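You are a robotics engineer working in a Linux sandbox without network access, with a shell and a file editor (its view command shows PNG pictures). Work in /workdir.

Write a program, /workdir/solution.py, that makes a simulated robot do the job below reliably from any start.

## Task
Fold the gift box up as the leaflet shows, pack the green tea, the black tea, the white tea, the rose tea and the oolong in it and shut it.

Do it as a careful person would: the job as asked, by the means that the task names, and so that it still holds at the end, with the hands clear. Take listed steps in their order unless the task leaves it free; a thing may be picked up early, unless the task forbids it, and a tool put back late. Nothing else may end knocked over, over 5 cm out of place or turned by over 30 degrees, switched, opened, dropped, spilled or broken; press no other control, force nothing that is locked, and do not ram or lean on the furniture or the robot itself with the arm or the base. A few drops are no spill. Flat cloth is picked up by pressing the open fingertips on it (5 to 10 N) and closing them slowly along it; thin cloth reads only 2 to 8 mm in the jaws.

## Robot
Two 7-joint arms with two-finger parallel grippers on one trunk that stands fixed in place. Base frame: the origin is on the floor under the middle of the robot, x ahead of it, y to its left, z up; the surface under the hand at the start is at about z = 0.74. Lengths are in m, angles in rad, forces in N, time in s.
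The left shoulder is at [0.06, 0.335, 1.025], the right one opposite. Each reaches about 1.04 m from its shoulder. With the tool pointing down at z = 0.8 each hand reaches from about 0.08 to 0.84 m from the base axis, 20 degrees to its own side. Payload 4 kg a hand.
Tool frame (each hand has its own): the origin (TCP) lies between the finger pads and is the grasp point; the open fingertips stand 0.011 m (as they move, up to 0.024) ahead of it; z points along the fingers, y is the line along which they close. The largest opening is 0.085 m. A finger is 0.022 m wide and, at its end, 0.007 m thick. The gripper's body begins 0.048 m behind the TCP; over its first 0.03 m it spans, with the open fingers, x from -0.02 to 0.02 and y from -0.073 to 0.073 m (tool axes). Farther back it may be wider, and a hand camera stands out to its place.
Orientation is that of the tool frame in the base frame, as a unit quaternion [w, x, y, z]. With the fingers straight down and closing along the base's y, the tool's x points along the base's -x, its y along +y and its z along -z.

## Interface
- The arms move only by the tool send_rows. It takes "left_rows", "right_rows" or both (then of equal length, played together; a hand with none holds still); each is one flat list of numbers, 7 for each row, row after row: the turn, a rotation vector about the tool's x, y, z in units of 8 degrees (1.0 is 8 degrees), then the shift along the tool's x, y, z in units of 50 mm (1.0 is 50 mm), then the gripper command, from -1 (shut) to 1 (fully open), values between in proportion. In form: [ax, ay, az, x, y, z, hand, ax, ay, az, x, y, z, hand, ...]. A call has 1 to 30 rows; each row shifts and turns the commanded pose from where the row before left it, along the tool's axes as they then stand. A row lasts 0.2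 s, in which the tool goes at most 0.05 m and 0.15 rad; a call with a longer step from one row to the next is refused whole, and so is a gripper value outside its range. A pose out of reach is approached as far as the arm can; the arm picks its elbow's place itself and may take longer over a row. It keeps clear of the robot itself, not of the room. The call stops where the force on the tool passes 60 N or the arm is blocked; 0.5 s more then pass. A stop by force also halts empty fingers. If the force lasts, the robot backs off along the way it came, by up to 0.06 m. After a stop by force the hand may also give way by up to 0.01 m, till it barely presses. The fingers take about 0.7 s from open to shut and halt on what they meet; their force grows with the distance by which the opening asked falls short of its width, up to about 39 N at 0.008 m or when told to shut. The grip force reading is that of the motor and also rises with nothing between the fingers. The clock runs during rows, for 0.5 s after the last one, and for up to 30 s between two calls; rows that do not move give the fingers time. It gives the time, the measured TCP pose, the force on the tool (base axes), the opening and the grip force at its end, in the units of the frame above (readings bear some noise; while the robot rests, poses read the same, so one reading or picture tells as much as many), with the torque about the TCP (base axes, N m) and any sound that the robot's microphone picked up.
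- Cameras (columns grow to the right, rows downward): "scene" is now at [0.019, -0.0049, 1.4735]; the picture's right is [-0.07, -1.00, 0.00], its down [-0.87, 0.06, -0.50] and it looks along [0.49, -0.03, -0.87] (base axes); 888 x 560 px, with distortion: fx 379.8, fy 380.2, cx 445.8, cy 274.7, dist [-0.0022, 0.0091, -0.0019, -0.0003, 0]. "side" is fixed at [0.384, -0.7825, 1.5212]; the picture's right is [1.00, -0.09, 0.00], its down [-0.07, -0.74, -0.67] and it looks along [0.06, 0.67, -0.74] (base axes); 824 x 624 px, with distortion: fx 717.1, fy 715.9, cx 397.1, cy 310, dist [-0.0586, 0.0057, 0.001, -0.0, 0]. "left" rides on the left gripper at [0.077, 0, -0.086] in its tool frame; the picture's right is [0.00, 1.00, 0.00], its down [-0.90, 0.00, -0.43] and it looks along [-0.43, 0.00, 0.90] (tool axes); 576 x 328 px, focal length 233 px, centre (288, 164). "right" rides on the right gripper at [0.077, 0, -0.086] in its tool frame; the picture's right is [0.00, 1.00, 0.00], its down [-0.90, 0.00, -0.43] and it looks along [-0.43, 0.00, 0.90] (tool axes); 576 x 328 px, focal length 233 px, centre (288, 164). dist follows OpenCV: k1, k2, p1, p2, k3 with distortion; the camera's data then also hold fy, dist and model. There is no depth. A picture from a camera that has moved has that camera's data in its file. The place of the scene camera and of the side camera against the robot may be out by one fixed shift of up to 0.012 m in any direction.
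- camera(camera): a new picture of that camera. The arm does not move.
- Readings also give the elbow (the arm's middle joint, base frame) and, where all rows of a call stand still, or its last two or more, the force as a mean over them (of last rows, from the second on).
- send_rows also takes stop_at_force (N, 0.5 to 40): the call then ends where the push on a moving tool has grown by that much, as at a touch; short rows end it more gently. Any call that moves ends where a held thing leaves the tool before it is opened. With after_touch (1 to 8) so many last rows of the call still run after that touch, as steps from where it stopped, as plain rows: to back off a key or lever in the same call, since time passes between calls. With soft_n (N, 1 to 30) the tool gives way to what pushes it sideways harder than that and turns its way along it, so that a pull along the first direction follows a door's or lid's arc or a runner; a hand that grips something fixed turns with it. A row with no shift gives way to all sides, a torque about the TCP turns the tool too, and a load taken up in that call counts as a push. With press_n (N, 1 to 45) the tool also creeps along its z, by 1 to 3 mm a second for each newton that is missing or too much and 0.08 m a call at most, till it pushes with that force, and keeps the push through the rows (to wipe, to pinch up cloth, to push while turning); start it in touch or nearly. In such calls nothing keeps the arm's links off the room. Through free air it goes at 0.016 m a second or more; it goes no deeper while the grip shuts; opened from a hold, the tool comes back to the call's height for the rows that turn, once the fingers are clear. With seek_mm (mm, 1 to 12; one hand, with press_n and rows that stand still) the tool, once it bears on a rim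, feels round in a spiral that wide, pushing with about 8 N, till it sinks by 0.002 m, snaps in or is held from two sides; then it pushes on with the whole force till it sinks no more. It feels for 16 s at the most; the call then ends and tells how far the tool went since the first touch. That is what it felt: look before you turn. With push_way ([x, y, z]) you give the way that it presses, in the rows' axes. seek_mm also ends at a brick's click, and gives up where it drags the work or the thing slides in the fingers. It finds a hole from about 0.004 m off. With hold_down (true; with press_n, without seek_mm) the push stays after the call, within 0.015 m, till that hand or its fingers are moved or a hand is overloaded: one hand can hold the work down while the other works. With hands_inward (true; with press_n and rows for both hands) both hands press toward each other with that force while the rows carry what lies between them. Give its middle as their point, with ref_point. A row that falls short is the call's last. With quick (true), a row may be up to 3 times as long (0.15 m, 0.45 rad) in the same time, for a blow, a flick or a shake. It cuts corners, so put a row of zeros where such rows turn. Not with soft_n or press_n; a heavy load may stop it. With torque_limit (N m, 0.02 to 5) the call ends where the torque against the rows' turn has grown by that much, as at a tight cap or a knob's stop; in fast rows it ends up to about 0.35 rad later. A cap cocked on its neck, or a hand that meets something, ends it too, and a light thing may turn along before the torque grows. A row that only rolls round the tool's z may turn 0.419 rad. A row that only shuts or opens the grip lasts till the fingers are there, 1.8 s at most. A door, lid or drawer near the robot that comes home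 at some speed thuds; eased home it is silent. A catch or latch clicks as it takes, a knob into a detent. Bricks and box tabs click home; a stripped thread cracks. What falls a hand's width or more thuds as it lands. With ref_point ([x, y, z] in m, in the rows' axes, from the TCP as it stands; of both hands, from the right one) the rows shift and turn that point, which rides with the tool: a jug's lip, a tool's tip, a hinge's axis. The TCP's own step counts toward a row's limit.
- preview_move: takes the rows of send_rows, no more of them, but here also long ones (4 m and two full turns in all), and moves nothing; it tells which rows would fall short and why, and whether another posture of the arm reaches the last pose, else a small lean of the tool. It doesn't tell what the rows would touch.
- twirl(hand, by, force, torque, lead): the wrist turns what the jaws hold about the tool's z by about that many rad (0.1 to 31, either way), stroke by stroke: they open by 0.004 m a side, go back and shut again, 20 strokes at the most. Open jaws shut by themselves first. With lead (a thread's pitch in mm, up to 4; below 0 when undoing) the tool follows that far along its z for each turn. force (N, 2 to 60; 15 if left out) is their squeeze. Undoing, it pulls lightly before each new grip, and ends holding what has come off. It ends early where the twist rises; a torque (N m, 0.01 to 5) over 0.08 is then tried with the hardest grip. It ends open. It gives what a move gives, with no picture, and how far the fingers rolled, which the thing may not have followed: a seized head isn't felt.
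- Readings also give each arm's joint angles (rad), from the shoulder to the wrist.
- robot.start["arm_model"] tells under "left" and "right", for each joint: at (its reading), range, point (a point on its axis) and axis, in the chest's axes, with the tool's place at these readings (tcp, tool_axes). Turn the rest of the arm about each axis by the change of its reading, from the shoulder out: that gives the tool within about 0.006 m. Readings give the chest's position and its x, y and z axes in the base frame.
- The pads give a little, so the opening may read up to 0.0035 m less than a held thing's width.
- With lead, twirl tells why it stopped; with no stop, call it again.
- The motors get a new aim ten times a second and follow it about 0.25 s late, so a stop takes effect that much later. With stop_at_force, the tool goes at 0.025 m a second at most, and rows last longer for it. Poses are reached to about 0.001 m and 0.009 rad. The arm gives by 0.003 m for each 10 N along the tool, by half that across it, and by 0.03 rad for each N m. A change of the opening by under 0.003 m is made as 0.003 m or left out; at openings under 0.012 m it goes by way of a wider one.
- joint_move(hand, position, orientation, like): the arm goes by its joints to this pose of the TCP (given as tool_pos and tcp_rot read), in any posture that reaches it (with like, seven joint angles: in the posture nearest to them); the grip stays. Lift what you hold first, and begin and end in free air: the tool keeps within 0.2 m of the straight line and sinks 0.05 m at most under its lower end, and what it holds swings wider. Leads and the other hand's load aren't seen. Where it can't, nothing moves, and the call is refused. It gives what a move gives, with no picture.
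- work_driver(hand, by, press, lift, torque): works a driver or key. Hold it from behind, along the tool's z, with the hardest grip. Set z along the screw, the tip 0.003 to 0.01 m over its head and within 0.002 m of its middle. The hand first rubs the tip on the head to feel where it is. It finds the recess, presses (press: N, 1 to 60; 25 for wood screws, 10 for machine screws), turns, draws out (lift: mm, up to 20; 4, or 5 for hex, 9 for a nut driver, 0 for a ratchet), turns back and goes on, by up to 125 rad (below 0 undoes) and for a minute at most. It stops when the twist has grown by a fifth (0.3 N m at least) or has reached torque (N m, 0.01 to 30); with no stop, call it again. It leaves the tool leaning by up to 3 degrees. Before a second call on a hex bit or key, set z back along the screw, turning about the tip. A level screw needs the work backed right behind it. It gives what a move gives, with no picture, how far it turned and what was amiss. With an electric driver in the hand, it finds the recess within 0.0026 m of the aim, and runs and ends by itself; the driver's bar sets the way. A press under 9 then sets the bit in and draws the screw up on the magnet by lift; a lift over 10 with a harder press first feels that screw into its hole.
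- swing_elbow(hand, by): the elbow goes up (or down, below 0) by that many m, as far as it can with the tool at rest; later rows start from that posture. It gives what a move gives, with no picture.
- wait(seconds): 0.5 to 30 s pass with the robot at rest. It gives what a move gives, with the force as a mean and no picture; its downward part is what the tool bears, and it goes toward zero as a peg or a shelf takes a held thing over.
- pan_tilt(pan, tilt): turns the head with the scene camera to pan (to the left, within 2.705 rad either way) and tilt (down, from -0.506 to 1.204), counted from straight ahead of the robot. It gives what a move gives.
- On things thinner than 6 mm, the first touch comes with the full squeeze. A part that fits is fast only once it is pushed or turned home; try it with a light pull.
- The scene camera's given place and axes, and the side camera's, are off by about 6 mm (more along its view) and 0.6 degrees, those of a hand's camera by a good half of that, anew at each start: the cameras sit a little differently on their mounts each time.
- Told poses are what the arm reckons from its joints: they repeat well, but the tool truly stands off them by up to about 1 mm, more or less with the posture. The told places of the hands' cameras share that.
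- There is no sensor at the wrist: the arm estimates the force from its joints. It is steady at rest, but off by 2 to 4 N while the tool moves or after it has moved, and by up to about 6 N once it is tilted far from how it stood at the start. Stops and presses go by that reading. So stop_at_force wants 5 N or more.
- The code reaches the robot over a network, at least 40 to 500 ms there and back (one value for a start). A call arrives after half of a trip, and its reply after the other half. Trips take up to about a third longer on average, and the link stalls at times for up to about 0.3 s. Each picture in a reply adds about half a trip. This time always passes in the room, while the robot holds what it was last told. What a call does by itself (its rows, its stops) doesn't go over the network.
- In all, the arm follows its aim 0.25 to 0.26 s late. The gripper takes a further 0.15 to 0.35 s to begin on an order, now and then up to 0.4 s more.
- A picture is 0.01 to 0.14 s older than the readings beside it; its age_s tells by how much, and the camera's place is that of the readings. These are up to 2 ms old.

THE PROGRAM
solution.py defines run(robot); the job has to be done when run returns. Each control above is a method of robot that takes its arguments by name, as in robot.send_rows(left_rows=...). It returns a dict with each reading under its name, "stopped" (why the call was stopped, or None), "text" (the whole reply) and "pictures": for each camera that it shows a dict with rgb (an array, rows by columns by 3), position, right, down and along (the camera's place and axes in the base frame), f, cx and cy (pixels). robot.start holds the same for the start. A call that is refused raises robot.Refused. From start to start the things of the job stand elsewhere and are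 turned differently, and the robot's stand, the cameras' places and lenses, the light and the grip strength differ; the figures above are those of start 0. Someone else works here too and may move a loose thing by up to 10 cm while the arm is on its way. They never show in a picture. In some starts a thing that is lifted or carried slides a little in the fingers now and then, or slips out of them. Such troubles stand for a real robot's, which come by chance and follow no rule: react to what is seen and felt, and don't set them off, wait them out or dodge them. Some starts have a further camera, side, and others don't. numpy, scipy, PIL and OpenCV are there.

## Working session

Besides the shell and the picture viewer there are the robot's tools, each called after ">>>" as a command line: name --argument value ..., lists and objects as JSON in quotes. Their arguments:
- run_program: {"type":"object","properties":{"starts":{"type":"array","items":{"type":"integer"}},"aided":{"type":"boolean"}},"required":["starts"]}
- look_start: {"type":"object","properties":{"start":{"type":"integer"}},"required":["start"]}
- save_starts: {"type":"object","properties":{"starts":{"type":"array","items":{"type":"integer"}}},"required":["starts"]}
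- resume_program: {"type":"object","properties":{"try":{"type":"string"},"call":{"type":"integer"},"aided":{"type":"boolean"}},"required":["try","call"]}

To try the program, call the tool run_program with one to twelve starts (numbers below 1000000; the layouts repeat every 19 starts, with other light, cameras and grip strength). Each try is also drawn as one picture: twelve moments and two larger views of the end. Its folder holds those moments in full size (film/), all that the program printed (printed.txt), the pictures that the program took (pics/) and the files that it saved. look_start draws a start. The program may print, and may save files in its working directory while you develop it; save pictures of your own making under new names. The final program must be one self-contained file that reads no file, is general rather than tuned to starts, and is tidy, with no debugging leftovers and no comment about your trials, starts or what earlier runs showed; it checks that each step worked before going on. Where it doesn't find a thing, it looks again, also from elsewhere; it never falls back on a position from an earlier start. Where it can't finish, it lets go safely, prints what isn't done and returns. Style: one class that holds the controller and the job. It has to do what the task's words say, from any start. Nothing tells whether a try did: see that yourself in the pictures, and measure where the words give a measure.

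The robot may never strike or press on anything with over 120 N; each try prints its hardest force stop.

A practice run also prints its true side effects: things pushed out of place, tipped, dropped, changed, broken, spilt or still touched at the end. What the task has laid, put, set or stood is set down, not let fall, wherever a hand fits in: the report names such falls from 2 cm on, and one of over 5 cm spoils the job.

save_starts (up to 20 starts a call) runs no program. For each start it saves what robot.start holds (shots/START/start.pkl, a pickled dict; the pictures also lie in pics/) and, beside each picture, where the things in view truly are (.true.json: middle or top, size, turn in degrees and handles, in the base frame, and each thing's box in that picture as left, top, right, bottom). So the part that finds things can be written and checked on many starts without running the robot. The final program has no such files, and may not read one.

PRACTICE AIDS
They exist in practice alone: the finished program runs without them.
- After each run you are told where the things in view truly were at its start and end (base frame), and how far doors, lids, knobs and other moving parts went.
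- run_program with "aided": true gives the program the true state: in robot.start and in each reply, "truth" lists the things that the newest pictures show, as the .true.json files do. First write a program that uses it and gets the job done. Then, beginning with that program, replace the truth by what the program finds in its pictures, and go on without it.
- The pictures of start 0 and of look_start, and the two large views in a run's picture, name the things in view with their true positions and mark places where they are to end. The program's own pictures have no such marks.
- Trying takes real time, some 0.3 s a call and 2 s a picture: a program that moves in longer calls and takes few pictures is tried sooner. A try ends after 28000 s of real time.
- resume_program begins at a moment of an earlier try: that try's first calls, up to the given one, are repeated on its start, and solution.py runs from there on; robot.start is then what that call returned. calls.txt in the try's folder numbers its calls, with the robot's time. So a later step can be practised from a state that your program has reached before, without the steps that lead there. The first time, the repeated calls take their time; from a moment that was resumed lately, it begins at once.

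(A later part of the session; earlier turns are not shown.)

```bash
cd /workdir; ls dev; ls runs | tail -20
```

```text
d1.py
e1.py
e2.py
e3.py
e4.py
e5.py
e6.py
job.py
job11.py
job12.py
job2.py
job3.py
job4.py
job5.py
job6.py
job8.py
lib.py
mk.sh
mont.py
p.sh
r1.py
r10.py
r2.py
r3.py
r4.py
r5.py
r6.py
r7.py
r8.py
r9.py
top.py
vis.py
051_start12
052_start12
053_start12
054_start12
055_start12
056_start12
057_start12
058_start12
059_start12
060_start12
061_start12
062_start12
063_start12
064_start12
065_start12
065_start13
065_start17
065_start2
065_start8
065_start9
```

```bash
cd /workdir/dev; cat lib.py job2.py
```

```text
import numpy as np, cv2, pickle, json
from scipy.spatial.transform import Rotation as Rot
np.set_printoptions(precision=4,suppress=True,linewidth=200)
def q2R(q): return Rot.from_quat([q[1],q[2],q[3],q[0]]).as_matrix()
def R2q(R):
    x,y,z,w=Rot.from_matrix(R).as_quat(); return [float(w),float(x),float(y),float(z)]
def rv(v): return Rot.from_rotvec(v).as_matrix()
def unit(v): v=np.asarray(v,float); return v/np.linalg.norm(v)
def Rz(d): return rv([0,0,np.radians(d)])
def Rx(d): return rv([np.radians(d),0,0])
def Ry(d): return rv([0,np.radians(d),0])
def frame(z,x):
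    z=unit(z); x=np.asarray(x,float); x=unit(x-z*(x@z)); return np.column_stack([x,np.cross(z,x),z])
DOWN=frame([0,0,-1],[-1,0,0])

def tipoff(w):
    return 0.0112+np.sqrt(0.0575**2-(w/2-0.0057)**2)-0.044
HANDS=('left','right')
class Count:
    def __init__(s,r): s._r=r; s.n=0; s.start=r.start; s.Refused=r.Refused
    def __getattr__(s,k):
        def f(**kw):
            s.n+=1; return getattr(s._r,k)(**kw)
        return f
class Bot:
    def __init__(s,robot):
        s.r=Count(robot); s.last=robot.start
        s.w={h:(0 if s.last[h+'_grip_width']<0.004 else s.last[h+'_grip_width']) for h in HANDS}
        s.cmd={h:s.pose(h) for h in HANDS}
        s.O=np.zeros(3); s.B=np.eye(3)
    def setbox(s,x,y,yaw): s.O=np.array([x,y,0.74]); s.B=Rz(yaw+90)
    def truebox(s):
        t=[t for t in s.truth if t['name']=='gift box'][0]; s.setbox(*t['centre'][:2],t['yaw'])
    def T(s,p,R,w=0,n=1,off=(0,0,0),geo=None):
        """tip point p (mm, box frame), orientation R in box frame, opening w mm; off: tool-frame offset of the point from tip centre"""
        R=s.B@R; g=(w if geo is None else geo)/1000
        return (s.O+s.B@np.asarray(p,float)/1000-R@(np.array([0,0,tipoff(g)])+np.array(off)/1000),R,w/1000,n)
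    def pose(s,h): return np.array(s.last[h+'_tool_pos']),q2R(s.last[h+'_tcp_rot'])
    def tip(s,h):
        p,R=s.pose(h); return s.B.T@(p+R[:,2]*tipoff(s.last[h+'_grip_width'])-s.O)*1000
    def rows(s,h,way,v,w):
        p,R=s.cmd[h]; g=s.w[h]; out=[]
        for wp in way:
            p1=p if wp[0] is None else np.asarray(wp[0],float); R1=R if wp[1] is None else wp[1]
            if len(wp)>2 and wp[2] is not None: g=wp[2]
            d=Rot.from_matrix(R.T@R1).as_rotvec()
            k=max(1,int(np.ceil(max(np.linalg.norm(p1-p)/v,np.linalg.norm(d)/w)-1e-6)),wp[3] if len(wp)>3 else 1)
            st=(p1-p)/k
            for i in range(k):
                row=list(d/k/np.radians(8))+list(R.T@st/0.05)+[float(np.clip(g/0.085*2-1,-1,1))]; R=R@rv(d/k); p=p+st
                out.append((row,p,R,g))
        return out
    def go(s,left=None,right=None,v=0.045,w=0.14,**kw):
        import re
        rr={h:s.rows(h,way,v,w) for h,way in(('left',left),('right',right)) if way}
        n=max(len(x) for x in rr.values())
        for h in rr:
            row,p,R,g=rr[h][-1]; rr[h]+=[([0]*6+[row[6]],p,R,g)]*(n-len(rr[h]))
        for i in range(0,n,30):
            s.last=s.r.send_rows(**{h+'_rows':[float(a) for r in x[i:i+30] for a in r[0]] for h,x in rr.items()},**kw)
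            extra=s.last['text'].split('time_s')[0].strip()
            if extra: print('  NOTE',extra[:300])
            why=s.last['stopped']
            if 'out of reach' in s.last['text']: print('  REACH',[l for l in s.last['text'].split('\n') if 'out of reach' in l]); raise SystemExit
            if why:
                print('  STOP',why[:150])
                m=re.search(r'row (\d+)',why); k=i+int(m.group(1))-1 if m else i
                if 'measured one' in why:
                    old=dict(s.cmd)
                    for h in HANDS: s.cmd[h]=s.pose(h)
                    for h in rr: s.w[h]=rr[h][k][3]
                    if 'left the tool' in why and not getattr(s,'carry',0):
                        return s.go(**{h:[r[1:] for r in rr[h][k:]] if h in rr else [old[h]] for h in HANDS},v=v,w=w,**kw)
                    break
                for h in rr:
                    pts=[s.cmd[h][0]]+[r[1] for r in rr[h][i:k+1]]; pm=s.pose(h)[0]; best=(pm,9)
                    for a,b in zip(pts[:-1],pts[1:]):
                        t=np.clip((pm-a)@(b-a)/max((b-a)@(b-a),1e-12),0,1); q=a+t*(b-a); e=np.linalg.norm(q-pm)
                        if e<best[1]: best=(q,e)
                    s.cmd[h]=(best[0],rr[h][k][2]); s.w[h]=rr[h][k][3]
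                break
            for h in rr:
                _,p,R,g=rr[h][min(i+30,n)-1]; s.cmd[h]=(p,R); s.w[h]=g
        for k in s.last:
            if 'sound' in k or 'heard' in k: print('  SOUND',k,s.last[k])
        return s.last
    def pic(s,c):
        r=s.r.camera(camera=c); s.truth=r.get('truth'); s.truth=s.truth['things'] if isinstance(s.truth,dict) else s.truth; return r['pictures'][c]
    def ang(s,tr=None):
        tr=tr or s.last.get('truth') or []
        tr=tr['things'] if isinstance(tr,dict) else tr
        o=[]
        for t in tr:
            if 'now' in t and abs(t['now'])>0.4: o.append(''.join(w[0] for w in t['name'].split()[2:])+f"={t['now']:.0f}")
            if t['name']=='gift box lid' and abs(t['centre'][2]-0.741)>0.003:
                bx=[x for x in tr if x['name']=='gift box']; c=s.B.T@(np.array(t['centre'])-(bx[0]['centre'] if bx else s.O))*1000; E=np.radians(t['now'])
                o.append('D=%.0f'%np.degrees(np.arctan2((t['centre'][2]-0.7414)*1000,c[0]-81.5)-np.arctan2(76.7*np.sin(E),43+76.7*np.cos(E))))
            if t['name']=='gift box': o.append('box'+str(np.round(s.B.T@(t['centre']-s.O)*1000).astype(int).tolist()).replace(' ','')+f"{t['yaw']:.0f}")
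        return ' '.join(o)
    def show(s,tag='',hands=HANDS):
        l=s.last
        print(tag,*[f"|{h[0]} {np.round(s.tip(h),1).tolist()} F{np.round(s.B.T@l[h+'_force'],1).tolist()} w{l[h+'_grip_width']*1000:.0f}".replace(', ',',') for h in hands],s.ang())

def cs(a): return np.cos(np.radians(a)),np.sin(np.radians(a))
class Fold:
    """hinge point H (u,v), outward direction az (deg, box frame), width r; cam=+1/-1 picks the side of the camera"""
    def __init__(s,b,hand,H,az,r,cam=1):
        s.b,s.h,s.H,s.az,s.r,s.cam=b,hand,np.array([*H,0.]),az,r,cam
        s.n=Rz(az)@[1,0,0]; s.t=np.cross([0,0,1],s.n)
    def R(s,lean):
        c,n=cs(lean); return frame(-c*np.array([0,0,1])-n*s.n,s.cam*s.t)
    def pad(s,d,z,lean,W,n=1):
        R=s.R(lean); sg=np.sign(R[:,1]@s.n)
        return s.b.T(s.H+d*s.n+[0,0,z],R,W,n,off=(0,sg*W/2,0))
    def tip(s,d,z,lean,n=1): return s.b.T(s.H+d*s.n+[0,0,z],s.R(lean),0,n)
    def edge(s,a,r,lean,W):
        c,n=cs(a); return s.pad(r*c+1.5*n,1.2+r*n-1.5*c,lean,W)
    def push(s,a,r,lean,n=1):
        c,m=cs(a); l=np.radians(lean)
        hw=5*np.sin(np.radians(a)+l) ; o=1.4+max(hw,0)
        return s.tip(r*c+o*m,1.4+r*m-o*c,lean,n)
    def go(s,way,**kw):
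        r=s.b.go(**{s.h:way},**kw)
        return r
    def sh(s,tag): s.b.show(tag,(s.h,))
    def F(s): return s.b.B.T@s.b.last[s.h+'_force']
    def lift(s,W=60,N=20,top=65):
        s.go([s.pad(s.r+6,30,5,W),s.pad(s.r+6,5,5,W,2),s.pad(s.r+6,-0.3,5,W,2)]); f0=s.F()@s.n
        pre=N/2.0
        for i in range(4):
            s.go([s.pad(s.r-pre,-0.3,5,W,3 if i==0 else 1)]); f=s.F()@s.n-f0; s.sh(f'push {pre:.1f}')
            if f>N*0.9: break
            pre+=min(6,(N-f)/max(f/pre,1))
        s.go([s.edge(a,s.r-pre*min(1,1-(a-25)/80),5+a*0.3,W) for a in range(10,top+1,11)]); s.sh('lift')
        s.go([s.edge(50,s.r+12,25,W),s.edge(40,s.r+22,30,W)]); s.sh('released')
    def under(s):
        s.go([s.tip(s.r+30,45,30),s.tip(s.r+12,4,30,2),s.tip(s.r+2,4,30),s.push(45,s.r*0.72,30)]); s.sh('under')

def other(h): return 'left' if h=='right' else 'right'
SG={'left':1,'right':-1}
def lean(az,deg,cam):
    ax=Rz(az)@[0,1,0]; return rv(ax*np.radians(deg))@Rz(cam-180)@DOWN
class Job(Bot):
    def look(s,cam='side',box=True):
        s.pic(cam)
        if box: s.truebox()
        print('LOOK',s.r.n,s.O.round(4),s.ang(s.truth))
    def ready(s,hands=HANDS):
        s.go(**{h:[(np.array([*s.cmd[h][0][:2],max(s.cmd[h][0][2],0.86)]),None),s.T([0,SG[h]*220,130],DOWN,0)] for h in hands})
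    def turn(s,cam0,cam1,p):
        k=int(abs(cam1-cam0)/80)+1
        return [s.T(p,lean(0,0,cam0+(cam1-cam0)*(i+1)/k),0) for i in range(k)]
    def force(s,h): return s.B.T@np.array(s.last[h+'_force'])
    def press(s,h,u,v,R,N=30,side=(0,0),z=2.8):
        s.go(**{h:[s.T([u,v,70],R),s.T([u,v,z+5],R),s.T([u,v,z+5],R)]}); f0=s.force(h)
        p=np.array([u,v,z-N/2.4+1.5]); want=np.array([-side[0],-side[1],N])
        for i in range(4):
            s.go(**{h:[s.T(p,R,n=3 if i==0 else 1)]}); e=s.force(h)-f0-want
            if np.abs(e).max()<3: break
            p=p+e/[1.5,1.5,2.3]
        s.show(f'press {p.round(1)} n={i+1}',(h,))
    def liftup(s,f,N,W=60,top=56):
        r=f.r
        f.go([f.pad(r+6,60,5,W),f.pad(r+6,5,5,W,2),f.pad(r+6,-3,5,W,2)]); f0=f.F()@f.n
        pre=N/1.6
        for i in range(4):
            f.go([f.pad(r-pre,-3,5,W,3 if i==0 else 1)]); F=f.F()@f.n-f0
            if F>N*0.9: break
            pre+=min(6,(N-F)/max(F/pre,1))
        f.sh(f'push {pre:.1f} n={i+1}')
        f.go([f.edge(a,r-pre*min(1,1-(a-25)/80),5+a*0.3,W) for a in np.linspace(10,top+9,6)]); f.sh('lift')
        f.go([f.edge(50,r+10,25,W),f.pad(r+10,15,25,W),f.pad(r+6,4,25,30,2),f.pad(r-6,4,25,30,2),f.pad(r*0.65,r*0.3,25,30,2)]); f.sh('under')
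    def arc(s,f,a,rho,lean=25,W=30,n=1):
        c,m=cs(a); return f.pad(rho*c+1.4*m,1.4+rho*m-1.4*c,lean,W,n)
    def side(s,h):
        g=SG[h]; f=Fold(s,h,(0,g*91.5),g*90,43,cam=g)
        s.liftup(f,17)
        f.go([s.arc(f,x,31) for x in (45,60,75,90,105,120,132,110,80,55)]+[f.pad(38,36,28,30),f.tip(40,40,30,4)]); f.sh('half')
        f.go([f.push(x,33,30) for x in (60,80,100,120,135,150)]+[f.push(163,33,30,3)]); f.sh('over')
        f.go([f.push(163,33,30,20)]); f.sh('held')
        f.go([f.push(x,33,30) for x in (145,125,100,80,65)]+[f.tip(30,65,10)]); f.sh('side rest')
    def ear(s,h,e):
        g=SG[h]
        def P(u,v,z,n=1): return s.T([e*(78.3+u),g*v,z],DOWN,0,n)
        s.go(**{h:[P(28,150,60),P(28,150,22),P(33,100,22),P(28,83,22),P(19,75,22),P(8,71,22),P(-10,71,22)]},v=0.02); s.show('swept',(h,))
        s.go(**{h:[P(14,71,22),P(33,83,22),P(33,83,60)]}); s.show('ear rest',(h,))
    def nudge(s,h):
        g=SG[h]; R=Rx(-15*g)@DOWN
        s.go(**{h:[s.T([0,g*120,62],R),s.T([0,g*120,30],R),s.T([0,g*95,30],R,n=3)]}); s.show('nudge',(h,))
        s.go(**{h:[s.T([0,g*120,30],R),s.T([0,g*120,62],R)]}); s.show('nudged',(h,))
    def stage1(s):
        s.ready(); s.look()
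        s.press('left',0,5,Rx(-28)@DOWN,30,(0,-5)); s.side('right'); s.ready(); s.look()
        s.press('right',0,-5,Rx(28)@DOWN,30,(0,5)); s.side('left'); s.ear('left',-1); s.ear('left',1); s.nudge('left'); s.ready(); s.look()
        s.press('left',0,5,Rx(-28)@DOWN,15); s.ear('right',-1); s.ear('right',1); s.nudge('right'); s.ready(); s.look()

    def front(s):
        j=s
        j.go(left=j.turn(180,360,[40,160,130]),right=j.turn(180,90,[-150,-120,130]))
        j.press('left',42,10,lean(30,25,360),30,(-5,0))
        f=Fold(j,'right',(-124.5,0),180,46.5,cam=-1)
        f.go([f.pad(f.r+6,60,5,85)]); j.look('right')
        r=f.r; W=85
        f.go([f.pad(r+6,60,5,W),f.pad(r+6,5,5,W,2),f.pad(r+6,-2,5,W,2)]); f0=f.F()@f.n
        pre=9
        f.go([f.pad(r-pre,-2,5,W,3)]); f.sh('push')
        f.go([f.edge(a,r-pre*min(1,1-(a-25)/80),5+a*0.3,W) for a in np.linspace(10,65,6)]); f.sh('lift'); j.look('right')
        f.go([f.edge(50,r+10,25,W),f.pad(r+10,15,15,W),f.pad(r+6,4,10,36,2),f.pad(r-5,4,10,36,2)]+[f.pad(45*cs(a)[0]-2,45*cs(a)[1]-13,5,36,2) for a in (40,55,70,85)]+[j.arc(f,a,32,5,36,2) for a in (100,120,140,158)]); f.sh('creased')
        j.last=j.r.wait(seconds=4)
        f.go([j.arc(f,a,32,5,36) for a in (120,90,70)]+[f.pad(22,20,5,85,3)]); f.sh('rest'); j.look('right')

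    def roll(j):
        f=Fold(j,'right',(-81.5,0),180,47,cam=-1); W=85
        f.go([f.pad(58,0,5,W,2),f.pad(50,0,5,W,2),f.pad(38,0,5,W,3)]); f.sh('push')
        f.go([j.arc(f,a,rho,5+a*0.35,W,2) for a,rho in ((12,38),(25,38),(40,38),(55,37),(70,36),(87,36))]); f.sh('up')
        def O(u,z,ln,W,n=2):   # outer finger's pad edge at (u,z)
            R=f.R(ln); sg=np.sign(R[:,1]@f.n)
            f.go([j.T([u,0,z],R,W,n,off=(0,sg*W/2,0))]); f.sh(f'O {u,z,ln,W}')
        O(-83.5,36,35,42,6); O(-83,36,25,40); O(-83,35,15,38); j.look('right')
        O(-83,28,6,33.5); O(-83,24.5,2,29); O(-83,21,0,23.5,3); O(-83,19.5,0,17,3); j.look('right'); O(-83,19,0,13,3); O(-81,19,0,5,4)
        j.look('right')
        R=f.R(0); f.go([j.T([-78,0,6],R,5,3)]); f.sh('down')
        f.go([j.T([-78,0,18],R,5,2),j.T([-78,0,18],R,24,5),j.T([-78,0,70],R,24)]); f.sh('open')
        j.look('right'); j.look('side')
```

```bash
cd /workdir/dev; cat job3.py job5.py r9.py job6.py
```

```text
class Job3(Job):
    def ear(s,h,e,Wp=14,hold=12):
        g=SG[h]
        def P(u,v,z,W=40,n=1): return s.T([e*(78.3+u),g*(v+W/2),z],DOWN,W,n)
        s.go(**{h:[P(36,145,60),P(36,145,22),P(37,120,22),P(38,100,9),P(36,75,9),P(28,66,9),P(-22,66,12)]},v=0.02); s.show('swept',(h,))
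        s.go(**{h:[P(-22,92-W,14,W,2) for W in (30,20,Wp)]+[P(-22,92-Wp,14,Wp,hold)]}); s.show('pinched',(h,))
        s.go(**{h:[P(-22,66,14,40,3),P(5,66,20,40),P(22,66,22,40),P(22,66,60,40)]},v=0.02); s.show('ear rest',(h,))
    def stage1(s):
        s.ready(); s.look()
        s.press('left',0,5,Rx(-28)@DOWN,30,(0,-5)); s.side('right'); s.ready(); s.look()
        s.press('right',0,-5,Rx(28)@DOWN,30,(0,5)); s.side('left'); s.ear('left',-1); s.ear('left',1); s.nudge('left'); s.ready(); s.look()
        s.press('left',0,5,Rx(-28)@DOWN,20); s.ear('right',-1); s.ear('right',1); s.nudge('right'); s.ready(); s.look()
    def front(j):
        j.go(left=j.turn(180,360,[40,160,130]),right=j.turn(180,90,[-150,-120,130])); j.look()
        j.press('left',42,10,lean(30,25,360),30,(-5,0))
        f=Fold(j,'right',(-124.5,0),180,46.5,cam=-1); r=f.r; W=85
        f.go([f.pad(r+6,60,5,W),f.pad(r+6,5,5,W,2),f.pad(r+6,-2,5,W,2)]); f0=f.F()@f.n
        pre=9
        f.go([f.pad(r-pre,-2,5,W,3)]); f.sh('push')
        for a in (10,20,30,40,50):
            f.go([f.edge(a,r-pre,min(5,10-a*0.25),W)]); f.sh(f'lift {a}')
        for d,z,ln in ((15,26,0),(5,25,3),(-5,24,8),(-12,23,10)):
            f.go([f.pad(d,z,ln,W,2)]); f.sh(f'push {d}')
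        f.go([f.pad(10,24,5,W),f.pad(40,24,5,W),f.pad(45,10,10,W)]); j.look('right')
def run(robot):
    j=Job3(robot); j.look(); j.stage1(); j.front()
def chain(*links):
    """point (u,z) at the end of links (angle,length) from hinge A, and the outer normal there"""
    p=np.array([-81.5,1.4]); th=0
    for a,l in links:
        th+=a; c,n=cs(th); p=p+l*np.array([-c,n])
    return p,np.array([-n,-c])
class Job5(Job3):
    def ball(j,c,R,n=1):
        return j.T(np.array(c,float)+6*R[:,2],R,0,n)
    def on(j,A,B,C,rho,v,R,N=0,n=1):
        p,nn=chain((A,43),(B,6.7),(C,rho)); c=p+nn*(7.4-N/1.8)
        return j.ball([c[0],v,c[1]],R,n)
    def crease(j,top=100):
        RH=lean(0,35,270); RF=lean(180,38,90)
        j.go(left=j.turn(360,270,[40,160,130]))
        j.press('left',15,0,RH,38,(-5,0))
        f=Fold(j,'right',(-124.5,0),180,46.5,cam=-1); r=f.r; W=85
        f.go([f.pad(r+6,60,5,W),f.pad(r+6,5,5,W,2),f.pad(r+6,-2,5,W,2)]); f0=f.F()@f.n
        pre=9
        f.go([f.pad(r-pre,-2,5,W,3)]); f.sh('push')
        f.go([f.edge(a,r-pre,min(5,10-a*0.25),W) for a in (10,20,30,40,50,55)]); f.sh('lifted')
        f.go([f.pad(r+5,22,10,W),f.pad(r+18,30,30,W),f.tip(r+22,30,38,4)]); j.look('right')
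        j.go(left=[j.T([15,0,30],RH)]); j.press('left',-102,0,RH,30); j.look('right')
        f.go([j.ball([-185,0,9],RF),j.ball([-165,0,9],RF,2)]); f.sh('under')
        for B in (25,45,65,85,top):
            f.go([j.on(0,B,15,33-(B-25)*0.1,0,RF,7,2)]); f.sh(f'B {B}')
        f.go([j.on(0,B,15,33-(B-25)*0.1,0,RF,0) for B in (80,60,35)]); j.look('right')
        j.go(left=[j.T([-102,0,30],RH),j.T([-60,0,70],RH)]); j.press('left',15,0,RH,30,(-3,0)); j.look('right')
    def roll(j):
        RF=lean(180,38,90); RK=lean(0,40,270); RH=lean(0,35,270); vF=-20
        f=Fold(j,'right',(-81.5,vF),180,47,cam=-1); W=85
        f.go([f.pad(75,15,33,W,4),f.pad(62,1,33,W,2),f.pad(50,1,33,W,2)]); f.sh('near')
        f.go([f.pad(40,1,33,W,2)]); f.sh('push')
        for a,rho in ((12,39),(25,38),(40,37),(55,36),(70,36),(87,36)):
            f.go([j.arc(f,a,rho,33+a*0.12,W,2)]); f.sh(f'up {a}')
        def O(u,z,ln,W,n=2):   # outer finger's pad edge at (u,z)
            R=f.R(ln); sg=np.sign(R[:,1]@f.n)
            f.go([j.T([u,vF,z],R,W,n,off=(0,sg*W/2,0))]); f.sh(f'O {u,z,ln,W} g{j.last["right_grip_force"]:.0f}')
        O(-82,36,45,40,6); O(-82,36,35,37); O(-82,36,25,36); O(-82,35,14,35)
        vK=25
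        j.go(left=[j.T([15,vK,65],RK),j.on(87,88,15,28,vK,RK,-25),j.on(87,88,15,28,vK,RK,8,3)]); j.show('landed')
        O(-82.5,35,5,55,3)
        for C,N in ((30,6),(45,7),(58,8)):
            j.go(left=[j.on(90,92,C,28,vK,RK,N,2)]); j.show(f'C {C} {N}')
        O(-90,35,0,55); O(-90,4.5,0,55,4); j.show('low'); j.look('right')
        O(-84,4.5,0,36); O(-83,4.5,0,28); O(-83,5,0,24); j.show('grip')
        j.go(left=[j.ball([-30,vK,35],RK,2),j.ball([-10,vK,70],RK)]); j.show('K off')
        for a in ((-83,6,0,20),(-83,7,0,16),(-83,7,0,12),(-83,7,0,9),(-83,7,0,5)): O(*a)
        j.look('right')
        O(-83,2,0,5); O(-88,6,0,24,4); O(-88,60,0,24); j.look('right')
def run(robot):
    j=Job5(robot); j.look(); j.crease(); j.roll()
def run(robot):
    j=Job5(robot); j.look()
    j.go(right=j.turn(90,180,[-78,0,70]))
    j.go(right=[j.T([-78,0,52],DOWN)]); j.show('above')
    for z in (47,44,41,38,35,32):
        j.go(right=[j.T([-78,0,z],DOWN,0,2)]); j.show(f'z {z}',('right',)); print([k for k in j.last if 'left' not in k and 'right' not in k]) if z==47 else 0
        if 'click' in j.last['text']: print(j.last['text'])
    j.go(right=[j.T([-78,0,70],DOWN)]); j.look('right'); j.go(left=j.turn(270,180,[0,220,130])); j.ready(); j.look()
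class Job6(Job5):
    def bp(j,f,a,rho,ln,N=0,n=1):
        """shut ball on outer face of panel at angle a, lever rho"""
        c,m=cs(a); o=7.4-N/1.8
        ctr=f.H+f.n*(rho*c+o*m)+np.array([0,0,1.4+rho*m-o*c])
        return j.ball(ctr,f.R(ln),n)
    def flap(j,f,top,ln=30,hold=15,pre=17):
        r=f.r; W=85
        f.go([f.pad(r+6,60,5,W),f.pad(r+6,5,5,W,2),f.pad(r+6,-2,5,W,2)]); f.sh('down')
        f.go([f.pad(r-pre,-2,5,W,3)]); j.show('push')
        f.go([f.edge(a,r-pre*min(1,1-(a-40)/60),5+a*0.25,W) for a in np.linspace(10,76,7)]); j.show('lifted')
        f.go([f.pad(r+5,24,25,W),f.pad(r+12,42,ln,W),f.tip(r+14,42,ln,4)]); f.sh('released')
        f.go([f.tip(r+10,3,ln,2),f.tip(r-2,3,ln)]); f.sh('under')
        for a in (60,90,120,150):
            f.go([j.bp(f,a-15,r*0.7,ln,5),j.bp(f,a,r*0.7,ln,5)]); f.sh(f'a {a}')
        f.go([j.bp(f,top,r*0.7,ln,5,hold)]); f.sh('held')
        f.go([j.bp(f,a,r*0.7,ln,0) for a in (140,120,100,80,65)]+[f.tip(30,65,10)]); f.sh('rest')
    def wing(j,h,top=150):
        g=SG[h]; j.press(other(h),212,g*-25,Rx(28*g)@DOWN,42,(0,7*g))
        j.flap(Fold(j,h,(212,g*86.6),g*90,34.4,cam=g),top)
        j.go(**{x:[j.T([212,SG[x]*(100 if x==h else 25),90],j.B.T@j.cmd[x][1]),j.T([150,SG[x]*220,130],DOWN)] for x in HANDS}); j.look()
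def run(robot):
    j=Job6(robot); j.look(); j.wing('right'); j.wing('left',160)
class Job7(Job6):
    def drag(j,x,y,yaw):
        R=lean(0,0,90)
        j.go(right=[j.T([-78,0,70],R,40),j.T([-78,0,25],R,40),j.T([-78,0,25],R,5,5)]); j.show('gripped')
        j.setbox(x,y,yaw-90)
        j.go(right=[j.T([-78,0,25],R,5,4)],v=0.02); j.show('dragged')
        j.go(right=[j.T([-78,0,25],R,40,4),j.T([-78,0,80],R,40),j.T([100,-170,130],R,0)]); j.look()
    def lidflap(j,top=172):
        RH=lean(180,25,180)
        j.press('left',160,0,RH,42,(7,0))
        f=Fold(j,'right',(278,0),0,33,cam=1); r=f.r; W=85; pre=17
        f.go([f.pad(r+6,-0+70,5,W),f.pad(r+6,5,5,W,2),f.pad(r+6,-2,5,W,2)]); f.sh('down')
        f.go([f.pad(r-pre,-2,5,W,3)]); j.show('push')
        f.go([f.edge(a,r-pre*min(1,1-(a-40)/90),5,W) for a in np.linspace(10,76,7)]); j.show('lifted')
        f.go([f.edge(a,r-6,5,W) for a in (90,105,120)]); j.show('lifted')
        f.go([f.pad(15,24,5,W),f.pad(32,24,5,W),f.pad(32,50,5,W),f.tip(32,50,5,4)]); f.sh('released')
        f.go([f.tip(42,50,5),f.tip(42,16,5),j.bp(f,50,28,5,0,2),j.bp(f,62,28,5,4)]); f.sh('behind')
        for a in (90,120):
            f.go([j.bp(f,a-15,26,5,5),j.bp(f,a,25,5,5)]); f.sh(f'a {a}')
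        f.go([j.bp(f,top,24,5,7,18)]); f.sh('held')
        f.go([j.bp(f,a,25,5,0) for a in (110,90,75,60)]+[f.tip(20,65,5)]); f.sh('rest')
        j.go(left=[j.T([160,0,90],RH),j.T([100,220,130],DOWN)],right=[j.T([290,0,100],f.R(0)),j.T([200,-170,130],f.R(0))])
        j.look(); j.look('scene')
def run(robot):
    j=Job7(robot); j.look()
    j.go(right=j.turn(180,90,[0,-170,130])); j.drag(0.37,-0.04,0); j.lidflap()
```

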